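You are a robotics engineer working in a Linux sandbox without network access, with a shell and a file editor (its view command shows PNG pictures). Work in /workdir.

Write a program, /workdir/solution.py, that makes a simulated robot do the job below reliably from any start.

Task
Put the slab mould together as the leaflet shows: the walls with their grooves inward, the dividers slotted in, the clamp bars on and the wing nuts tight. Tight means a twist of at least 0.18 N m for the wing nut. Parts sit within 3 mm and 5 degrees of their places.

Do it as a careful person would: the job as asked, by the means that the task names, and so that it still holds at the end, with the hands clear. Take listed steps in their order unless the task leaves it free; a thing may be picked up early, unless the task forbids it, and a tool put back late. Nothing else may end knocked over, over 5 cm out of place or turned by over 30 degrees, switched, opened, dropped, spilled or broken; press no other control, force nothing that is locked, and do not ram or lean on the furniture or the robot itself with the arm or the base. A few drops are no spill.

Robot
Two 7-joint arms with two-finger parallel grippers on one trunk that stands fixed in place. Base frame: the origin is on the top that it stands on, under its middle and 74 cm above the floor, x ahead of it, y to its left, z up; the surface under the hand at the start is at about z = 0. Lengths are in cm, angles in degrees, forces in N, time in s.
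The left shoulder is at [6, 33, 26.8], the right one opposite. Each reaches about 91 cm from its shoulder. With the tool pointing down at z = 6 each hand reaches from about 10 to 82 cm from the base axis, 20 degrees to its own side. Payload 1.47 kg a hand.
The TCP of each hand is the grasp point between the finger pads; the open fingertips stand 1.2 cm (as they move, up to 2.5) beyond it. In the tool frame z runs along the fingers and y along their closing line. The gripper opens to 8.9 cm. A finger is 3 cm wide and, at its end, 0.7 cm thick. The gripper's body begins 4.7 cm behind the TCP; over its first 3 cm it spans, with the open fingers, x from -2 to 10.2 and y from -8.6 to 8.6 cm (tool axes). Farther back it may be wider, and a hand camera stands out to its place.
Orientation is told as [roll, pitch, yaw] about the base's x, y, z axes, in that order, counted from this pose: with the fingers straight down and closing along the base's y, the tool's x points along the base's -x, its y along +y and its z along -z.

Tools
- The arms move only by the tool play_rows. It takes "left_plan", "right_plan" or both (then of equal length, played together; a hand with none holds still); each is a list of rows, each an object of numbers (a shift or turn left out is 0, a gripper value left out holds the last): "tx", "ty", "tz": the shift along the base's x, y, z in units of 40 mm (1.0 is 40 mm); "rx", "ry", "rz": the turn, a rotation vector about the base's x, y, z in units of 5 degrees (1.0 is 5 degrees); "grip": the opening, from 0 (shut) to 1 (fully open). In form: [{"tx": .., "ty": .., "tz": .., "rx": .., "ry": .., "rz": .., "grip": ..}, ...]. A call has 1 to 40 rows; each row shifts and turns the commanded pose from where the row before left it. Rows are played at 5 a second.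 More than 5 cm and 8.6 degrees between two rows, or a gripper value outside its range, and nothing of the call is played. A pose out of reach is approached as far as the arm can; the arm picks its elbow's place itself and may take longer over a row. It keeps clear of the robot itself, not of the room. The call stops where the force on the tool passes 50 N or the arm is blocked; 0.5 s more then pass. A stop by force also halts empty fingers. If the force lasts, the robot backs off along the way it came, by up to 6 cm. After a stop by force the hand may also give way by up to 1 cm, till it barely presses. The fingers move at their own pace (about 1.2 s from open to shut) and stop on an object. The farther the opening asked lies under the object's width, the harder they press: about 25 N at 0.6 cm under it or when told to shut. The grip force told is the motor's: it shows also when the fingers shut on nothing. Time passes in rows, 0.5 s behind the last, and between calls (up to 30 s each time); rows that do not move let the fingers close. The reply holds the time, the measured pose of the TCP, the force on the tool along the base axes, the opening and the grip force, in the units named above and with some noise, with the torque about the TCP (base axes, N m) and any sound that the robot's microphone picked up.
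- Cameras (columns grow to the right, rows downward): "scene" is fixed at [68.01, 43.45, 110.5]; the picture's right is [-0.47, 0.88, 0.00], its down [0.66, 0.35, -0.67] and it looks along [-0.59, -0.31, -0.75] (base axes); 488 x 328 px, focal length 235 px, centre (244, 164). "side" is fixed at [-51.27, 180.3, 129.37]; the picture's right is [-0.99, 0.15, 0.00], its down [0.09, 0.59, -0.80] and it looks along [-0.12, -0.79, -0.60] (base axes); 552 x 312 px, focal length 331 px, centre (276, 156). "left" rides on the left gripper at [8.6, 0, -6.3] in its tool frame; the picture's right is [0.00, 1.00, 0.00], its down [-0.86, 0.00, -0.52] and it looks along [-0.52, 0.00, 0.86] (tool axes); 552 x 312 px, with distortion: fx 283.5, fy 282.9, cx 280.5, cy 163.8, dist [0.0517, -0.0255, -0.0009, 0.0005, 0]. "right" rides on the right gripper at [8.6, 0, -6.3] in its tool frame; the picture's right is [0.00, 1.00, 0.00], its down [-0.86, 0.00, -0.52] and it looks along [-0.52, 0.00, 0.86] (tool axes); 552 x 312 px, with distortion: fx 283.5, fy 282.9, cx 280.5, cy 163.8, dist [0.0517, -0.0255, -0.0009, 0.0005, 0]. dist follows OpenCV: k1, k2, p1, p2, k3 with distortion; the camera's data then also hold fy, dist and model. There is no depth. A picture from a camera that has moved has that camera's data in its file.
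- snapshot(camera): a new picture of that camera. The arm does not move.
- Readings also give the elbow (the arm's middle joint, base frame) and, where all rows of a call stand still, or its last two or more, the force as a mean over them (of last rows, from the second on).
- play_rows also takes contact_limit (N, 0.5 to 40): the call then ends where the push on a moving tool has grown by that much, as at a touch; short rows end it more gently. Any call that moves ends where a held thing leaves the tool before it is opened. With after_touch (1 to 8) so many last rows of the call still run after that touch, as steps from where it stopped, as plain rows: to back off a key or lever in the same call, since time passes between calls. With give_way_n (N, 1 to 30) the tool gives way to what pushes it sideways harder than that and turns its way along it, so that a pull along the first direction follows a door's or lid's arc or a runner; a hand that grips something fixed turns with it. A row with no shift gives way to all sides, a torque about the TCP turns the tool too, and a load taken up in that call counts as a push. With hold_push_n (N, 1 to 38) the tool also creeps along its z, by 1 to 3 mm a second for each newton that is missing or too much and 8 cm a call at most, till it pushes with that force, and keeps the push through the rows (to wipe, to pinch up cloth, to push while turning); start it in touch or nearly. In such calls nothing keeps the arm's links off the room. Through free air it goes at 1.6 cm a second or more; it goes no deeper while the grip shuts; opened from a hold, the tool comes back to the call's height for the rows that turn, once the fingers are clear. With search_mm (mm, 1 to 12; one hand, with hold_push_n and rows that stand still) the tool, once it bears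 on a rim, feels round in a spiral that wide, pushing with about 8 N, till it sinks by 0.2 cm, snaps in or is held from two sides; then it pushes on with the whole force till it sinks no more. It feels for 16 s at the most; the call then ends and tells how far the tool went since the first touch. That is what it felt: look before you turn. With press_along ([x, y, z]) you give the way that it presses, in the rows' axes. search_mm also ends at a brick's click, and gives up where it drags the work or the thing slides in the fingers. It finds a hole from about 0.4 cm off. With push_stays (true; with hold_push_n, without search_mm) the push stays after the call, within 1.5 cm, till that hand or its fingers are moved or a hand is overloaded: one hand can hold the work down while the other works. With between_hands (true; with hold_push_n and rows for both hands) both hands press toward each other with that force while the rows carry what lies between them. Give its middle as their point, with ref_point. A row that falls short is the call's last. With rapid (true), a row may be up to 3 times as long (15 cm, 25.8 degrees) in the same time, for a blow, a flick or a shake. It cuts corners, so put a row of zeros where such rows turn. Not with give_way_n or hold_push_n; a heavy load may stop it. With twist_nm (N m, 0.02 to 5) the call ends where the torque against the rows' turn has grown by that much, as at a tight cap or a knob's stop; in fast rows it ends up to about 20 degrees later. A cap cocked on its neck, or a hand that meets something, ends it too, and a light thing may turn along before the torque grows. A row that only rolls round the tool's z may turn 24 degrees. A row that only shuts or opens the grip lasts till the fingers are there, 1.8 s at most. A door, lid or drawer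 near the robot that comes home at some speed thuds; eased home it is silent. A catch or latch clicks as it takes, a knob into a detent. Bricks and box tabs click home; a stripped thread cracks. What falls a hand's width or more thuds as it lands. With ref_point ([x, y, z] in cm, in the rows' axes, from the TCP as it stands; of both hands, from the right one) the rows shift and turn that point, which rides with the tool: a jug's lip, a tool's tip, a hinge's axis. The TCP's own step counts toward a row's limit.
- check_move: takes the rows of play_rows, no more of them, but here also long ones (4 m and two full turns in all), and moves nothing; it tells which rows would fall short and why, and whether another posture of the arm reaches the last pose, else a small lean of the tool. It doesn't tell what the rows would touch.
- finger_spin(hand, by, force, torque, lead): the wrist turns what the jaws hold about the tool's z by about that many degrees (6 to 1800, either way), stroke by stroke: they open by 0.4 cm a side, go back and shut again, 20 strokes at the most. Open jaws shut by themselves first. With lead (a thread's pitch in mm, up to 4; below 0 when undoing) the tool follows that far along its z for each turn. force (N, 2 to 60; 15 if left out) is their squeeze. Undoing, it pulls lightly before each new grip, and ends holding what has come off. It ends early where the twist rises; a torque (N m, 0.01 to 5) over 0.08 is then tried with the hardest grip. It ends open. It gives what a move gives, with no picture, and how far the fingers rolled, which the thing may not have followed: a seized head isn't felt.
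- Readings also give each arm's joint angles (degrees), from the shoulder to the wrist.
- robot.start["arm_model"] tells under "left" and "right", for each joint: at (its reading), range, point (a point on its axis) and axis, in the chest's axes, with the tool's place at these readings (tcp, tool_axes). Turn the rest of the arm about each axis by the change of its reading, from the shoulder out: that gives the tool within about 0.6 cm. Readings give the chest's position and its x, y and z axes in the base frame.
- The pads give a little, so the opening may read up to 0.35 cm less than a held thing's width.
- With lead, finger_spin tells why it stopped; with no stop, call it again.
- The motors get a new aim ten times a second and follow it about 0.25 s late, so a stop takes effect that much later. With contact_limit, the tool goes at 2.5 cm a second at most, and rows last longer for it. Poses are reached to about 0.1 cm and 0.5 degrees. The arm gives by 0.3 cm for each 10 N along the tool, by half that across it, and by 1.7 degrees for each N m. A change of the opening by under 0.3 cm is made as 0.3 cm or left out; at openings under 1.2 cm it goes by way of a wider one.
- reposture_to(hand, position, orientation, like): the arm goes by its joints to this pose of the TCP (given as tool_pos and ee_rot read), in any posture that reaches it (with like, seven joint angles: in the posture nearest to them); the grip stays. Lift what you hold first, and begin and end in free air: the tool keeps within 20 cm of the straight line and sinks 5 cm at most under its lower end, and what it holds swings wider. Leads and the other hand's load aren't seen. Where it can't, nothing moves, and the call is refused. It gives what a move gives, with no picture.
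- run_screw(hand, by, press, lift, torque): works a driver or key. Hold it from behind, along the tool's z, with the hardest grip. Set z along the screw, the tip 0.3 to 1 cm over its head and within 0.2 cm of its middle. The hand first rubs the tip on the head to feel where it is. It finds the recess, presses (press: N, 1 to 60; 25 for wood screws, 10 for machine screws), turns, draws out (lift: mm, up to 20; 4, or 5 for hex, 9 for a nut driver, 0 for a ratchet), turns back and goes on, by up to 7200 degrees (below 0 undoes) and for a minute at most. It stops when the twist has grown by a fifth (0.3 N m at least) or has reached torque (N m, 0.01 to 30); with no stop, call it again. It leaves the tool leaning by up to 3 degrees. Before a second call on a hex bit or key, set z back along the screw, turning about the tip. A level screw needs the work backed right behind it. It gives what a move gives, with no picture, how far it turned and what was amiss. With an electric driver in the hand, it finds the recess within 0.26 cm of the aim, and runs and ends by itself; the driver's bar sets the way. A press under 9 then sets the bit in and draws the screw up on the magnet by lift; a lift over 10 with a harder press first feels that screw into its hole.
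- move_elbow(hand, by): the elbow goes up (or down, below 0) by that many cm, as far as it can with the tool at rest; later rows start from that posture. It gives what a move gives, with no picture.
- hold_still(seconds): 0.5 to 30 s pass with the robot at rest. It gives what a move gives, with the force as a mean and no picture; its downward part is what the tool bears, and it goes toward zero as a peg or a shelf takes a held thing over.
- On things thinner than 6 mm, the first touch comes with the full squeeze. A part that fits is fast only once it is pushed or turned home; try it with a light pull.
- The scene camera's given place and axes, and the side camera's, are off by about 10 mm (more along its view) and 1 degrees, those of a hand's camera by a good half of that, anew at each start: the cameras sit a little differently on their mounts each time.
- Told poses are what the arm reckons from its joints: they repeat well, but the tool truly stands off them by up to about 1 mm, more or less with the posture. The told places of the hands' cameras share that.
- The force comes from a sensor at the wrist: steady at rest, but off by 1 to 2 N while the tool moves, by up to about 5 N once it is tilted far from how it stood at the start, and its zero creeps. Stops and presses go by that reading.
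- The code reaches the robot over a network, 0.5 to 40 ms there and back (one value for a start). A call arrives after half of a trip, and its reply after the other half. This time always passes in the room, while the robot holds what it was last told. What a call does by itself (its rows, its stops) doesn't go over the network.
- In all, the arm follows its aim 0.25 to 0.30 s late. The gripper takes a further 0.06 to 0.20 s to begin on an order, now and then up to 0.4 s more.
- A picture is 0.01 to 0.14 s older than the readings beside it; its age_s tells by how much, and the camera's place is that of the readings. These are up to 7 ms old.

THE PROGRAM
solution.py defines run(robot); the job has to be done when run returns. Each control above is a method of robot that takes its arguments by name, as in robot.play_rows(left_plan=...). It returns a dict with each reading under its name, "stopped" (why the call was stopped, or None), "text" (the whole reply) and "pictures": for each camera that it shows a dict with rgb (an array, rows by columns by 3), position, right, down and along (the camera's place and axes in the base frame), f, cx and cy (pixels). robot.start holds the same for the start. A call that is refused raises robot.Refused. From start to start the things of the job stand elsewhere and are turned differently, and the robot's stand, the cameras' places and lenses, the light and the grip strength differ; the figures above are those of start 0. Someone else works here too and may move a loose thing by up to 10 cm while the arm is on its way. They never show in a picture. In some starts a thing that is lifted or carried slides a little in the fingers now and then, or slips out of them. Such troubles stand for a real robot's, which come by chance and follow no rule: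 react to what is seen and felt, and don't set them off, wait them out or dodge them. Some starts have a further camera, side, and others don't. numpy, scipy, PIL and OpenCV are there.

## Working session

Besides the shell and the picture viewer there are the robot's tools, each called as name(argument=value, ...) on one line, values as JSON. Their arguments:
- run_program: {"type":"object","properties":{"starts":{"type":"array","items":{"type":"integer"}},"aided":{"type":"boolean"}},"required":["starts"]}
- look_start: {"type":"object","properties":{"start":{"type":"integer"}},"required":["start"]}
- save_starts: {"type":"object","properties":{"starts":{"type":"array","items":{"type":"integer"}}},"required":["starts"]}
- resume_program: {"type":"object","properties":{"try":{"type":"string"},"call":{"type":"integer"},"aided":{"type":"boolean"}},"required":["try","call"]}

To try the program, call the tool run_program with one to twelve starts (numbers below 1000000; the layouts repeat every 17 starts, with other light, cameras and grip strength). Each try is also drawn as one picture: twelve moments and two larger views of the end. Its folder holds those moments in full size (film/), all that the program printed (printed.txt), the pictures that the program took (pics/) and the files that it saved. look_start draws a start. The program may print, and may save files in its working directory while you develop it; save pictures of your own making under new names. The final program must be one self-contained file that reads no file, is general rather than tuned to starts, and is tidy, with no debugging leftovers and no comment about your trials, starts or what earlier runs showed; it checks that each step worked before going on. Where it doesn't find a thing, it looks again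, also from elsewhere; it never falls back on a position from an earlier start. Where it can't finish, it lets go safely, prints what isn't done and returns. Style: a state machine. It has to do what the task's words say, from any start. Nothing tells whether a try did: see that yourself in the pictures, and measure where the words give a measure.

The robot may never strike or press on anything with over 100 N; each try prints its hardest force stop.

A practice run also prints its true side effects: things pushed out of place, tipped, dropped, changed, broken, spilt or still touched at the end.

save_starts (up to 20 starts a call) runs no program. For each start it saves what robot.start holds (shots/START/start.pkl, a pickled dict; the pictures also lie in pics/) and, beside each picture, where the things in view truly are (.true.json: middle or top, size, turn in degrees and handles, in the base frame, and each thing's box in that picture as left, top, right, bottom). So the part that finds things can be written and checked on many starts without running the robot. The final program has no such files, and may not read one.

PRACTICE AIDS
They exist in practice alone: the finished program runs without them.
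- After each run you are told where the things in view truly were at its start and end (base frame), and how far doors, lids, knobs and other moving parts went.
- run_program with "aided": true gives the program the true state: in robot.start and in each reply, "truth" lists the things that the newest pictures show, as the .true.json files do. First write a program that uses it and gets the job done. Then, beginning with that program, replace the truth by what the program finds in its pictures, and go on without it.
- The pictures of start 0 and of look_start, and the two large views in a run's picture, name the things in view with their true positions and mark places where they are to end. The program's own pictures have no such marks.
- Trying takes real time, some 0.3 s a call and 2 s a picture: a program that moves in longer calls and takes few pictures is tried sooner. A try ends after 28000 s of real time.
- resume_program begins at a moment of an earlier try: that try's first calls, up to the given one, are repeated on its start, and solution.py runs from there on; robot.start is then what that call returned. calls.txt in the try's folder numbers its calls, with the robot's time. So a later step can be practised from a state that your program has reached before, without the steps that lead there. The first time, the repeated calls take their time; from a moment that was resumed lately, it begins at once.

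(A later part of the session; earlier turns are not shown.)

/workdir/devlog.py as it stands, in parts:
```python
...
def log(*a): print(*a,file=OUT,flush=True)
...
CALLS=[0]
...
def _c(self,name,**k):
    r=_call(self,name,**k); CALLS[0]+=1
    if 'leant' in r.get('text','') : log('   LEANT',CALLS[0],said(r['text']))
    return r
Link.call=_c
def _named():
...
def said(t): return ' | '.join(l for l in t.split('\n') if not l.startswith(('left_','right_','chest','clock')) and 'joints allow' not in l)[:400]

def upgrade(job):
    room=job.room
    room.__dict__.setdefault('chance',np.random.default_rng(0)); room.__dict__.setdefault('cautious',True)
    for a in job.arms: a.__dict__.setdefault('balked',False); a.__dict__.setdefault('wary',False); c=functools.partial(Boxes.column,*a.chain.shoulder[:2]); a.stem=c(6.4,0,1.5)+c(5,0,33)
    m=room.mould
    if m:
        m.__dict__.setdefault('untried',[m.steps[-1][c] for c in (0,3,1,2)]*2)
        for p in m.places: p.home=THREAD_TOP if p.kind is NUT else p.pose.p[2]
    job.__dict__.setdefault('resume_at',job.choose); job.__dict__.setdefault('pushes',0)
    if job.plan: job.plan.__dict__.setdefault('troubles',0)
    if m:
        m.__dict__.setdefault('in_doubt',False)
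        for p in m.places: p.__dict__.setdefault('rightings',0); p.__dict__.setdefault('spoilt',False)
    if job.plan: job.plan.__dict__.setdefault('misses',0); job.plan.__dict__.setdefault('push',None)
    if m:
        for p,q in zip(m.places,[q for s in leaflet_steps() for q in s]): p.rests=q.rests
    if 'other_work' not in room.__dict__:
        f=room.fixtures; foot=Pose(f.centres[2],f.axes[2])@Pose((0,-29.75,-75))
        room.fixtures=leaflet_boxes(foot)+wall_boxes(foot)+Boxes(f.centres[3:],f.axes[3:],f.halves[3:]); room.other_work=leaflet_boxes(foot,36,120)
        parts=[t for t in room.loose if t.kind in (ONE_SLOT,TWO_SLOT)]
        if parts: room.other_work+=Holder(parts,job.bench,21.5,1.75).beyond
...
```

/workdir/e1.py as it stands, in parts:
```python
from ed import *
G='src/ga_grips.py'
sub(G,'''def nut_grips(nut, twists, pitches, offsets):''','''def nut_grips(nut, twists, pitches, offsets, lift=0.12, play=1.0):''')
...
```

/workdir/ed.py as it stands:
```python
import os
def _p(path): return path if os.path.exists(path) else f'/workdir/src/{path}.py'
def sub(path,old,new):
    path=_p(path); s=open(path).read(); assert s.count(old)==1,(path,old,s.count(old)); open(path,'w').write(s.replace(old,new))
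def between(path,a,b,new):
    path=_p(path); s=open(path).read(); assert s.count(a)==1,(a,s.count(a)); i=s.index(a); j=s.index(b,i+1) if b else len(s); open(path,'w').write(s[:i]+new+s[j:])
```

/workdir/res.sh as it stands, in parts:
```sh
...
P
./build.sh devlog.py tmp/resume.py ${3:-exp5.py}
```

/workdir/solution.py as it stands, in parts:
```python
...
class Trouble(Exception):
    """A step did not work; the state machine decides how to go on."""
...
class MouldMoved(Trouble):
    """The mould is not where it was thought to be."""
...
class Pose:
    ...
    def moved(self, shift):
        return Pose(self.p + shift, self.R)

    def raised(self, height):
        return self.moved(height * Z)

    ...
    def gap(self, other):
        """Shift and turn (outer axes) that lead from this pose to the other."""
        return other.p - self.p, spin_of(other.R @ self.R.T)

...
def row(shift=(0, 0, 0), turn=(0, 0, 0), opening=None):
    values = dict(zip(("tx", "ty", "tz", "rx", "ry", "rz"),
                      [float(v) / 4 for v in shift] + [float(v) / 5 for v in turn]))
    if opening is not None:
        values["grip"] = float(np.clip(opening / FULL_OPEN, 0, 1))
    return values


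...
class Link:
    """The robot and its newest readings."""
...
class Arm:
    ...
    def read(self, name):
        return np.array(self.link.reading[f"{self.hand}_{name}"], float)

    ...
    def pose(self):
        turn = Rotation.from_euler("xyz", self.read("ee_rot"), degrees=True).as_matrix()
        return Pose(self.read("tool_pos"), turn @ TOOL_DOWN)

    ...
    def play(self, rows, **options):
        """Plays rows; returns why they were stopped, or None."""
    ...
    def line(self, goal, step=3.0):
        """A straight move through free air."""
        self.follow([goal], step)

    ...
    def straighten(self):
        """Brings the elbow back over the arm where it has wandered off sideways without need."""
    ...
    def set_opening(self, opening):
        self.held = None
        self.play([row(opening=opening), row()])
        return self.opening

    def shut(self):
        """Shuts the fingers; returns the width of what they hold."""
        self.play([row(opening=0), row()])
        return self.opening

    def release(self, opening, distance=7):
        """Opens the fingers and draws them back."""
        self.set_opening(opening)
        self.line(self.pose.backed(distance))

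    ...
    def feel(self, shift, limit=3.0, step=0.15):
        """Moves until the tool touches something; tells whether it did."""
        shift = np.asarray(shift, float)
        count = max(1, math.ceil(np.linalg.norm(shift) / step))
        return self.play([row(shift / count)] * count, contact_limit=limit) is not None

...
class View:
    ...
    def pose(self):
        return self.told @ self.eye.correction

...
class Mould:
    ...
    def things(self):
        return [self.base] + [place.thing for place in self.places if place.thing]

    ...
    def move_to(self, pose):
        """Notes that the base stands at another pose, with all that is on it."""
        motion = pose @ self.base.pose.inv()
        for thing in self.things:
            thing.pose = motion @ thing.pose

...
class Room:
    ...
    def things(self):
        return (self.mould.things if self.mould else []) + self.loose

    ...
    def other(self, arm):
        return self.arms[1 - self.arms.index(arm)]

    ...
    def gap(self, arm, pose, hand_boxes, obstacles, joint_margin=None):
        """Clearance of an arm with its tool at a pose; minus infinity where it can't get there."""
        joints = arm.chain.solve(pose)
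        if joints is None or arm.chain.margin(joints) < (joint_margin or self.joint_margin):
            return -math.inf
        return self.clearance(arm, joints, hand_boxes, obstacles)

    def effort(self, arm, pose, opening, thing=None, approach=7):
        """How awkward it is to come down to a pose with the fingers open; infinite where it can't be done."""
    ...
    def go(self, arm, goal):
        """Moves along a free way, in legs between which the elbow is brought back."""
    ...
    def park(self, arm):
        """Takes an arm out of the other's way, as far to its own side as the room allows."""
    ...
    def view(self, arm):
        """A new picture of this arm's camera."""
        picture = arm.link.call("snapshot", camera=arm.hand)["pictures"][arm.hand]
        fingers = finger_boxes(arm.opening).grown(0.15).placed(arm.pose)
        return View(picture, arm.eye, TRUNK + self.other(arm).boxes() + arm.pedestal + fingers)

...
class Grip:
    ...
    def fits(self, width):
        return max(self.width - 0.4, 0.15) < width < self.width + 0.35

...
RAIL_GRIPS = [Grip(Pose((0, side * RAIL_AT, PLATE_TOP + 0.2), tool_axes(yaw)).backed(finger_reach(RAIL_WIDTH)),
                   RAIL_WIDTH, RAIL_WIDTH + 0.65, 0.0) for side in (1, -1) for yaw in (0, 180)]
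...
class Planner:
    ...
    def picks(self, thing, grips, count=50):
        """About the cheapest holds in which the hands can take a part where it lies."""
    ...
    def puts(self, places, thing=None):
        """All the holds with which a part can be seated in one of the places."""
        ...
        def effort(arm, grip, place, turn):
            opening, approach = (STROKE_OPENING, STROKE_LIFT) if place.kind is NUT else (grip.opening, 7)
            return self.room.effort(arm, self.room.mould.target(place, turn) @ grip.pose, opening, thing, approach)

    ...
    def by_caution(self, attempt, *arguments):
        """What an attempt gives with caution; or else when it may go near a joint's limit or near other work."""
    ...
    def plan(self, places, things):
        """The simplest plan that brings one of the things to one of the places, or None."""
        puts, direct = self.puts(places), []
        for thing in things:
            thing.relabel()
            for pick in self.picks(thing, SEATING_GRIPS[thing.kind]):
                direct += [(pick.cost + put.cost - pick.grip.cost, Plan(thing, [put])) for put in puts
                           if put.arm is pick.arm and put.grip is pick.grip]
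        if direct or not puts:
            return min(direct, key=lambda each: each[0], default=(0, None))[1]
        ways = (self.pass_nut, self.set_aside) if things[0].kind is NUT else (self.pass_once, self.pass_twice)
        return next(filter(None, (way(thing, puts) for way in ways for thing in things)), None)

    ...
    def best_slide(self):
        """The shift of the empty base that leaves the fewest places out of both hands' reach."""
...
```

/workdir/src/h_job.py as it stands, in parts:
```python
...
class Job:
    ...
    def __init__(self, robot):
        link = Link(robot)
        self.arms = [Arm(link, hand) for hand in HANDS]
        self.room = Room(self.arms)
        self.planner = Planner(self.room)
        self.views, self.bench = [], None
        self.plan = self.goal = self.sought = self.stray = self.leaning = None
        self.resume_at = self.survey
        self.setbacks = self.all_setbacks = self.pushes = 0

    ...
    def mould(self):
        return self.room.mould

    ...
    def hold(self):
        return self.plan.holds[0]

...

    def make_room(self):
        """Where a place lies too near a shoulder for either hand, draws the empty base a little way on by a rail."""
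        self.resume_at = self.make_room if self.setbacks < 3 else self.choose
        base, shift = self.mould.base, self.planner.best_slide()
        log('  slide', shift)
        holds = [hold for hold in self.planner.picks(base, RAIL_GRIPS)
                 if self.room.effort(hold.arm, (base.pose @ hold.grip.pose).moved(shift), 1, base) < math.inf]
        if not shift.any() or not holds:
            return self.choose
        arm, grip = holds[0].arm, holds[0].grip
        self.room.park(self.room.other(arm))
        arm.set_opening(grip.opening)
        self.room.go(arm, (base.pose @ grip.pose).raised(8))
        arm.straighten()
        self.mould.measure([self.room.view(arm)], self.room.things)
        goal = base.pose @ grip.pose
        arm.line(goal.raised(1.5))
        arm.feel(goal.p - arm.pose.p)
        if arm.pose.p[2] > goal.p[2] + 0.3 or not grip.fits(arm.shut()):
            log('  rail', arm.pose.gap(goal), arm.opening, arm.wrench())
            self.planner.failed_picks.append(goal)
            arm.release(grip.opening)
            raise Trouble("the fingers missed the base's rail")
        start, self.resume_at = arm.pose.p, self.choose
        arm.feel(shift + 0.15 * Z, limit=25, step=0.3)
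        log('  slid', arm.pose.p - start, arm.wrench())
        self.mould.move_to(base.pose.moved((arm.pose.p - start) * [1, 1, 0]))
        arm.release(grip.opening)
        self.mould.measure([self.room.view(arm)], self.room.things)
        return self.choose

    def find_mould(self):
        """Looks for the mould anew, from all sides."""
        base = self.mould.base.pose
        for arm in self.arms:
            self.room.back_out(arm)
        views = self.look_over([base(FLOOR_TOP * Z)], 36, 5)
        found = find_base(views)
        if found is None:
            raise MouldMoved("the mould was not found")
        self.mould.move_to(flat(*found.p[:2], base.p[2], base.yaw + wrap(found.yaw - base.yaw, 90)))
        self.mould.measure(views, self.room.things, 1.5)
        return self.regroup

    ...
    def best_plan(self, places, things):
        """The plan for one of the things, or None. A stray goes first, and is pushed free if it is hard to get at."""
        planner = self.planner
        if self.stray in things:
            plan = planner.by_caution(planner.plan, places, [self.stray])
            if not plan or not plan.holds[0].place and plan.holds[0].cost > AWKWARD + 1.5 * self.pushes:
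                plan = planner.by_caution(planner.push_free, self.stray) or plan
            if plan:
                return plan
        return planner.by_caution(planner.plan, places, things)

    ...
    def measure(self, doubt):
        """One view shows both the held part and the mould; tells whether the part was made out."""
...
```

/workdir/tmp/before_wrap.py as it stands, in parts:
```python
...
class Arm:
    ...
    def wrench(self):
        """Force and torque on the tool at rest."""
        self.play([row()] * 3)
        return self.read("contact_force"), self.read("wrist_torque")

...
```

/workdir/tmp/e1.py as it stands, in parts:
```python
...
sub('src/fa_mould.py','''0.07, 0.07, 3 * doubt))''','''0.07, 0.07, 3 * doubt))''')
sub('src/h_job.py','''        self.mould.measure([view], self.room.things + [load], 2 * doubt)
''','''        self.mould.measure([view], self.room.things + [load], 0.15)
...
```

```bash
cd /workdir; grep -l "mould is not where" runs/0[2-4]*/out.txt | tr '\n' ' '; echo; grep -v -E "reposture|singles|notches|^ ?$|nut\?|brass|stray |^     (long|short|two|one|clamp) " runs/041_start86/out.txt | sed -e 's/np.float64(\([^)]*\))/\1/g; s/array(\(\[[^]]*\]\))/\1/g; s/  */ /g; s/\[ /[/g; s/ ,/,/g; s/ \]/]/g' | awk '/plan clamp bar/{n++} n>=2' | awk '/plan wing nut/{exit} {print}' | grep -v -E "^== (reach_down|pick_up|carry|hover|push_part)|refit|mould q|line up|peck" | cut -c1-250
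```

```text
runs/025_start13/out.txt runs/026_start13/out.txt runs/029_start42/out.txt runs/029_start43/out.txt 
 plan clamp bar [80.355 -66.066 1.624] [('right', [-12.926, 0.733, 3.059], [0.407, -0.312, -0.858], 18.2, None, 0), ('left', [-3.5, -1.625, 0.6], [0., 1., -0.], 0.0, None, 0), ('right', [4.6, -0., 2.724], [0., 0., -1.], 0.4, [-9., 0., 7.], 0)] [[34.0
 relocated [80.147 -66.274 1.55] [-0.207 -0.208 -0.074] [0. 0. 0.649]
 down True ([-0.065, -0.09, -0.059], [0.302, -0.174, -0.152])
 again ([-0.145, 0., -0.069], [0.247, -0.249, -0.189]) [-1.2 -0.1 1.]
 gripped 0.0 2.2 ([-0.085, -0.04, -0.059], [0.302, -0.174, -0.152])
 TROUBLE the fingers missed the clamp bar
== search_near call 588 real 1231 clock 1100.1 shot 72
 find clamp bar [80.147 -66.274 2.] [([80.837, -66.486, 1.453], [0., 0.01, 1.])]
== choose call 599 real 1252 clock 1117.5 shot 76
== check_mould call 599 real 1252 clock 1117.5 shot 76
== choose call 611 real 1272 clock 1145.9 shot 80
 plan clamp bar [80.837 -66.486 1.453] [('right', [-1.499, -2.25, 3.121], [-0., -0.581, -0.814], 8.8, None, 0)] [] None
 relocated [80.84 -66.509 1.43] [0.004 -0.023 -0.023] [0. 0. 0.329]
 down False ([0.046, 0.1, -0.001], [0.189, -0.034, 0.23])
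 pushed False [-3.349 3.006 0.] [-2.286 2.02 -0.029] [-0.9 -0.7 0.3] stopped in row 14 (right hand): the force on the tool changed by as much as was asked; the commanded pose now lies on the row's line, as far along as the tool got
 TROUBLE the clamp bar had to be pushed free
== search_near call 622 real 1369 clock 1202.5 shot 81
 find clamp bar [77.492 -63.503 2.] [([79., -64.793, 1.421], [-0.004, 0.024, 1.])]
== choose call 635 real 1391 clock 1222.5 shot 85
== check_mould call 635 real 1391 clock 1222.5 shot 85
== choose call 647 real 1410 clock 1249.4 shot 89
 plan clamp bar [79. -64.793 1.421] [('right', [-6.065, 0.001, 4.07], [0.174, -0.319, -0.932], 5.8, None, 0)] [] None
 relocated [78.988 -64.706 1.404] [-0.012 0.087 -0.018] [-0. -0. 0.173]
 down False ([-0.123, -0.009, 0.025], [0.23, 0.15, 0.315])
 pushed True [-4.839 -5.058 0.] [-4.457 -4.931 -0.035] [1.6 1.9 6.2] 
 TROUBLE the clamp bar had to be pushed free
== search_near call 656 real 1488 clock 1301.2 shot 90
 find clamp bar [74.149 -69.764 2.] [([78.273, -65.655, 1.449], [-0.002, 0.025, 1.])]
== choose call 670 real 1513 clock 1324.8 shot 94
== check_mould call 670 real 1513 clock 1324.8 shot 94
== choose call 682 real 1532 clock 1352.4 shot 98
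 plan clamp bar [78.273 -65.655 1.449] [('right', [-10., 0.515, 2.878], [0., -0.242, -0.97], 9.8, None, 0), ('left', [-3.5, -1.625, 0.6], [0., 1., -0.], 0.0, None, 0), ('right', [4.6, -0., 2.724], [0., 0., -1.], 0.4, [-9., 0., 7.], 0)] [[33.483, -18.
 relocated [78.274 -65.592 1.445] [0.001 0.063 -0.004] [0. -0. -0.]
 down True ([-0.002, -0.042, -0.015], [0.157, -0.109, 0.063])
 again ([-0.002, -0.052, -0.015], [0.088, -0.181, 0.063]) [-0.8 -0.7 0.6]
 gripped 2.29 2.2 ([-0.012, -0.042, -0.065], [0.157, -0.109, 0.063])
== size_up call 696 real 1574 clock 1393.7 shot 99
 size up [(0.75, 0.8, [-0.01, 0.97, -0.25]), (0.79, 0.9, [-0.01, 0.97, -0.23]), (0.71, 0.9, [0.01, 0.97, -0.23]), (0.73, 0.85, [0.01, 0.98, -0.21]), (0.71, 0.85, [0.01, 0.98, -0.19]), (0.73, 0.8, [0.01, 0.99, -0.15]), (0.6, 0.65, [0., 1., -0.05]), (0
== hand_over call 697 real 1579 clock 1393.7 shot 100
 reach (0, 0) ([-0.021, -0.039, -0.031], [-0.145, -0.233, -0.104])
 taken 1.2 ([0.6, -1.4, 0.7], [0.35, -0.13, -0.24])
== hand_over call 714 real 1625 clock 1435.3 shot 102
 reach (0, 0) ([-0.042, -0.051, 0.02], [-0.165, -0.015, -0.157])
 taken 2.21 ([-0.3, 0.8, 1.4], [0.26, -0.16, 0.11])
== set_level call 731 real 1656 clock 1467.5 shot 104
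 rest True [-5.75 -0. 7.] 0.222 ([-0.4, -0.2, -0.9], [-0.01, -0.02, 0.02])
 anew ([-0.001, -0.036, -0.002], [0.141, 0.007, 0.])
== line_up call 742 real 1678 clock 1488.1 shot 105
== seat call 767 real 1707 clock 1515.2 shot 107
 at -0.56 [-0.011 0.014 1.84]
 pressed [0. 0.] 0.05 [[0.625, -0.244, -0.7], [0.008, 0.021, 0.02]]
== let_go call 771 real 1718 clock 1525.1 shot 107
 press clamp bar [-7.32 -0.004 3.67] 0.156 [-0.6 -0.3 -0.2]
 press clamp bar [7.32 -0.004 3.67] 0.156 [-0.5 -0.4 -0.4]
== check_part call 781 real 1735 clock 1543.0 shot 107
 long wall [-0.003 -0.029 -0.] 0.15
 short wall [-0.007 0.007 -0.] -0.01
 short wall [-0.026 -0.04 0.] 0.04
 two-slot divider [0.117 0.016 -0.] 0.07
 one-slot divider [-0.019 -0.02 -0.] -0.16
 one-slot divider [-0.048 -0.064 0.] -0.05
 clamp bar [0.035 -0.061 -0.] -0.30
 clamp bar [-0.052 -0.009 -0.] 0.01
== choose call 784 real 1738 clock 1546.4 shot 108
```

```bash
cd /workdir; for d in runs/0[2-4]*_start{1,18,35,52,69,86,103}; do [ -f $d/printed.txt ] && { echo "-- $d $(wc -l < $d/calls.txt)"; grep -E "clamp|together|Not done" $d/printed.txt | sort | uniq -c; }; done 2>/dev/null; grep -B3 -A2 "mould is not where" runs/029_start4[23]/out.txt | cut -c1-170 | head -24
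```

```text
-- runs/022_start1 100
-- runs/027_start1 1014
-- runs/028_start18 326
      1 Not done: short wall, two-slot divider, one-slot divider, one-slot divider, clamp bar, clamp bar, wing nut, wing nut, wing nut, wing nut, tightening the wing nuts.
-- runs/029_start35 648
-- runs/032_start52 1670
      1 Setback: the clamp bar had to be pushed free.
      1 The mould is put together.
-- runs/041_start86 1595
      2 Setback: the clamp bar had to be pushed free.
      1 Setback: the fingers missed the clamp bar.
      1 The mould is put together.
-- runs/043_start103 1711
      1 Setback: no way was found to fetch a clamp bar.
      4 Setback: the clamp bar had to be pushed free.
      1 The mould is put together.
runs/029_start42/out.txt-   singles [('long ', np.float64(0.0), 0, [0.0, 0.0, 0.0]), ('long ', np.float64(0.0), 0, [0.0, 0.0, 0.0]), ('short', np.float64(0.0), 0, [0.0, 0
runs/029_start42/out.txt-  rest True [-9.  -8.   8.2] -0.021 (array([-0.9,  0.8,  0.2]), array([-0.12, -0.11, -0.01]))
runs/029_start42/out.txt-  mould q 0.38 n 234 [-0.031 -0.097  0.279  0.074 -0.054 -0.062] [0.01  0.009 0.013 0.063 0.064 0.059]
runs/029_start42/out.txt:   TROUBLE the mould is not where it was
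runs/029_start42/out.txt-== find_mould call 765 real 1417 clock 1338.1 shot 88
runs/029_start42/out.txt-   reposture right [  5.2 -33.4  39.1 132.8  21.2  75.1 -75.7]
--
runs/029_start42/out.txt-== line_up call 780 real 1445 clock 1361.8 shot 93
runs/029_start42/out.txt-   reposture right [ 38.3 -40.1 -14.4 149.5  -9.8  70.1  63.9]
runs/029_start42/out.txt-  mould q 0.17 n 29 [-0.311  0.308  0.001 -0.001 -0.006 -0.573] [0.015 0.064 0.08  0.07  0.07  0.269]
runs/029_start42/out.txt:   TROUBLE the mould is not where it was
runs/029_start42/out.txt-== find_mould call 785 real 1458 clock 1374.6 shot 94
runs/029_start42/out.txt-   reposture right [ 44.1 -19.5 -25.3 143.2 -10.2  54.8 -65.3]
runs/029_start42/out.txt-   reposture right [ 31.1 -26.9  19.4 134.1   8.7  71.4 -64.5]
runs/029_start42/out.txt-   reposture right [ 10.1 -46.7  10.5 147.1   7.9  79.3 105.9]
runs/029_start42/out.txt-  mould q 0.00 n 0 [ 0.  0.  0. -0.  0.  0.] [1.5  1.5  0.08 0.07 0.07 4.5 ]
runs/029_start42/out.txt:   TROUBLE the mould is not where it was
runs/029_start42/out.txt-== find_mould call 801 real 1484 clock 1398.2 shot 99
runs/029_start42/out.txt-   reposture right [ 81.2 -49.5 -18.4 147.1 -13.9  81.2 -98.6]
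runs/029_start42/out.txt-  mould q 0.00 n 0 [0. 0. 0. 0. 0. 0.] [1.5  1.5  0.08 0.07 0.07 4.5 ]
runs/029_start42/out.txt:   TROUBLE the mould is not where it was
runs/029_start42/out.txt-== find_mould call 814 real 1505 clock 1416.6 shot 104
runs/029_start42/out.txt-   reposture right [ -2.3 -50.4  19.  147.3  14.7  81.5  98. ]
runs/029_start42/out.txt-  mould q 0.00 n 0 [0. 0. 0. 0. 0. 0.] [1.5  1.5  0.08 0.07 0.07 4.5 ]
```

```bash
cd /workdir; cat > e2.py <<'E'
from ed import sub, between
import re
p='src/h_job.py'; s=open(p).read()
a=s.index('    def make_room(self):'); b=s.index('    def find_mould(self):')
s=s[:a]+'''    def make_room(self):
        """Where a place lies too near a shoulder for either hand, chooses a berth for the base a little way on."""
        self.berth = self.mould.base.pose.p + self.planner.best_slide()
        log('  slide', self.berth - self.mould.base.pose.p)
        return self.slide_base

    def slide_base(self):
        """Draws the empty base to its berth by a rail, which the fingers take right down at the plate."""
        base, self.resume_at = self.mould.base, self.slide_base
        shift = (self.berth - base.pose.p) * [1, 1, 0]
        holds = [hold for hold in self.planner.picks(base, RAIL_GRIPS)
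                 if self.room.effort(hold.arm, (base.pose @ hold.grip.pose).moved(shift), 1, base) < math.inf]
        if np.linalg.norm(shift) < 1 or not holds or self.setbacks > 6:
            self.setbacks = 0
            return self.choose
        arm, grip = holds[0].arm, holds[0].grip
        self.room.park(self.room.other(arm))
        arm.set_opening(grip.opening)
        self.room.go(arm, (base.pose @ grip.pose).raised(8))
        arm.straighten()
        self.mould.measure([self.room.view(arm)], self.room.things)
        goal = base.pose @ grip.pose
        arm.line(goal.raised(1.5))
        arm.feel(goal.p - 0.8 * Z - arm.pose.p, step=0.1)
        arm.play([row(0.12 * Z), row()])
        log('  rail', arm.pose.p, arm.pose.gap(goal), arm.wrench())
        if arm.pose.p[2] > goal.p[2] + 0.3 or not grip.fits(arm.shut()):
            self.planner.failed_picks.append(goal)
            arm.release(grip.opening)
            raise Trouble("the fingers missed the base's rail")
        start = arm.pose.p
        arm.feel(shift, limit=25, step=0.3)
        log('  slid', arm.pose.p - start, arm.opening, arm.wrench())
        held = grip.fits(arm.opening)
        self.mould.move_to(base.pose.moved((arm.pose.p - start) * [1, 1, 0]))
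        arm.release(grip.opening)
        if not held:
            raise MouldMoved("the fingers slid off the base's rail")
        self.mould.measure([self.room.view(arm)], self.room.things)
        log('  left', self.berth - base.pose.p)
        if np.linalg.norm((self.berth - base.pose.p)[:2]) >= 1:
            raise Trouble("the base has not slid far enough")
        return self.slide_base

'''+s[b:]
open(p,'w').write(s)
sub('h_job','''        self.views, self.bench = [], None
''','''        self.views, self.bench, self.berth = [], None, None
''')
sub('h_job','''            plan = planner.by_caution(planner.plan, places, [self.stray])
            if not plan or''','''            plan = planner.by_caution(planner.plan, places, [self.stray])
            if not plan and not planner.puts(places, self.stray):
                raise MouldMoved(f"no hand can reach the place of the {self.stray.kind.name}")
            if not plan or''')
sub('ga_grips','''        puts, direct = self.puts(places), []
''','''        puts, direct = self.puts(places, things[0] if len(things) == 1 else None), []
''')
E
PYTHONPATH=. python e2.py
python - <<'E'
p='devlog.py'; s=open(p).read()
s=s.replace("""    return r
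Link.call=_c""","""    if r.get('stops so far')!=STOPS[0]: STOPS[0]=r.get('stops so far'); log('   FORCESTOP',CALLS[0],name,{a:b for a,b in k.items() if 'plan' not in a},said(r['text']),r['left_tool_pos'],r['right_tool_pos']) if STOPS[0] else None
    return r
STOPS=[None]
Link.call=_c""")
s=s.replace("    if job.plan: job.plan.__dict__.setdefault('troubles',0)\n","    if job.plan: job.plan.__dict__.setdefault('troubles',0); job.plan.__dict__.setdefault('sighted',False)\n")
open(p,'w').write(s)
E
cat stop2.py; cat > stop2.py <<'E'

def STOP(job,state): return state==job.hover or job.all_setbacks>12
E
./build.sh devlog.py stop2.py exp5.py; python -m py_compile solution.py && echo ok; grep -n "FORCESTOP" devlog.py | wc -l
```

```text
_T0=time.time()
def STOP(job,state): return time.time()-_T0>3000 or job.all_setbacks>12 or all(p.thing for p in job.mould.steps[0]) and state==job.choose
ok
1
```

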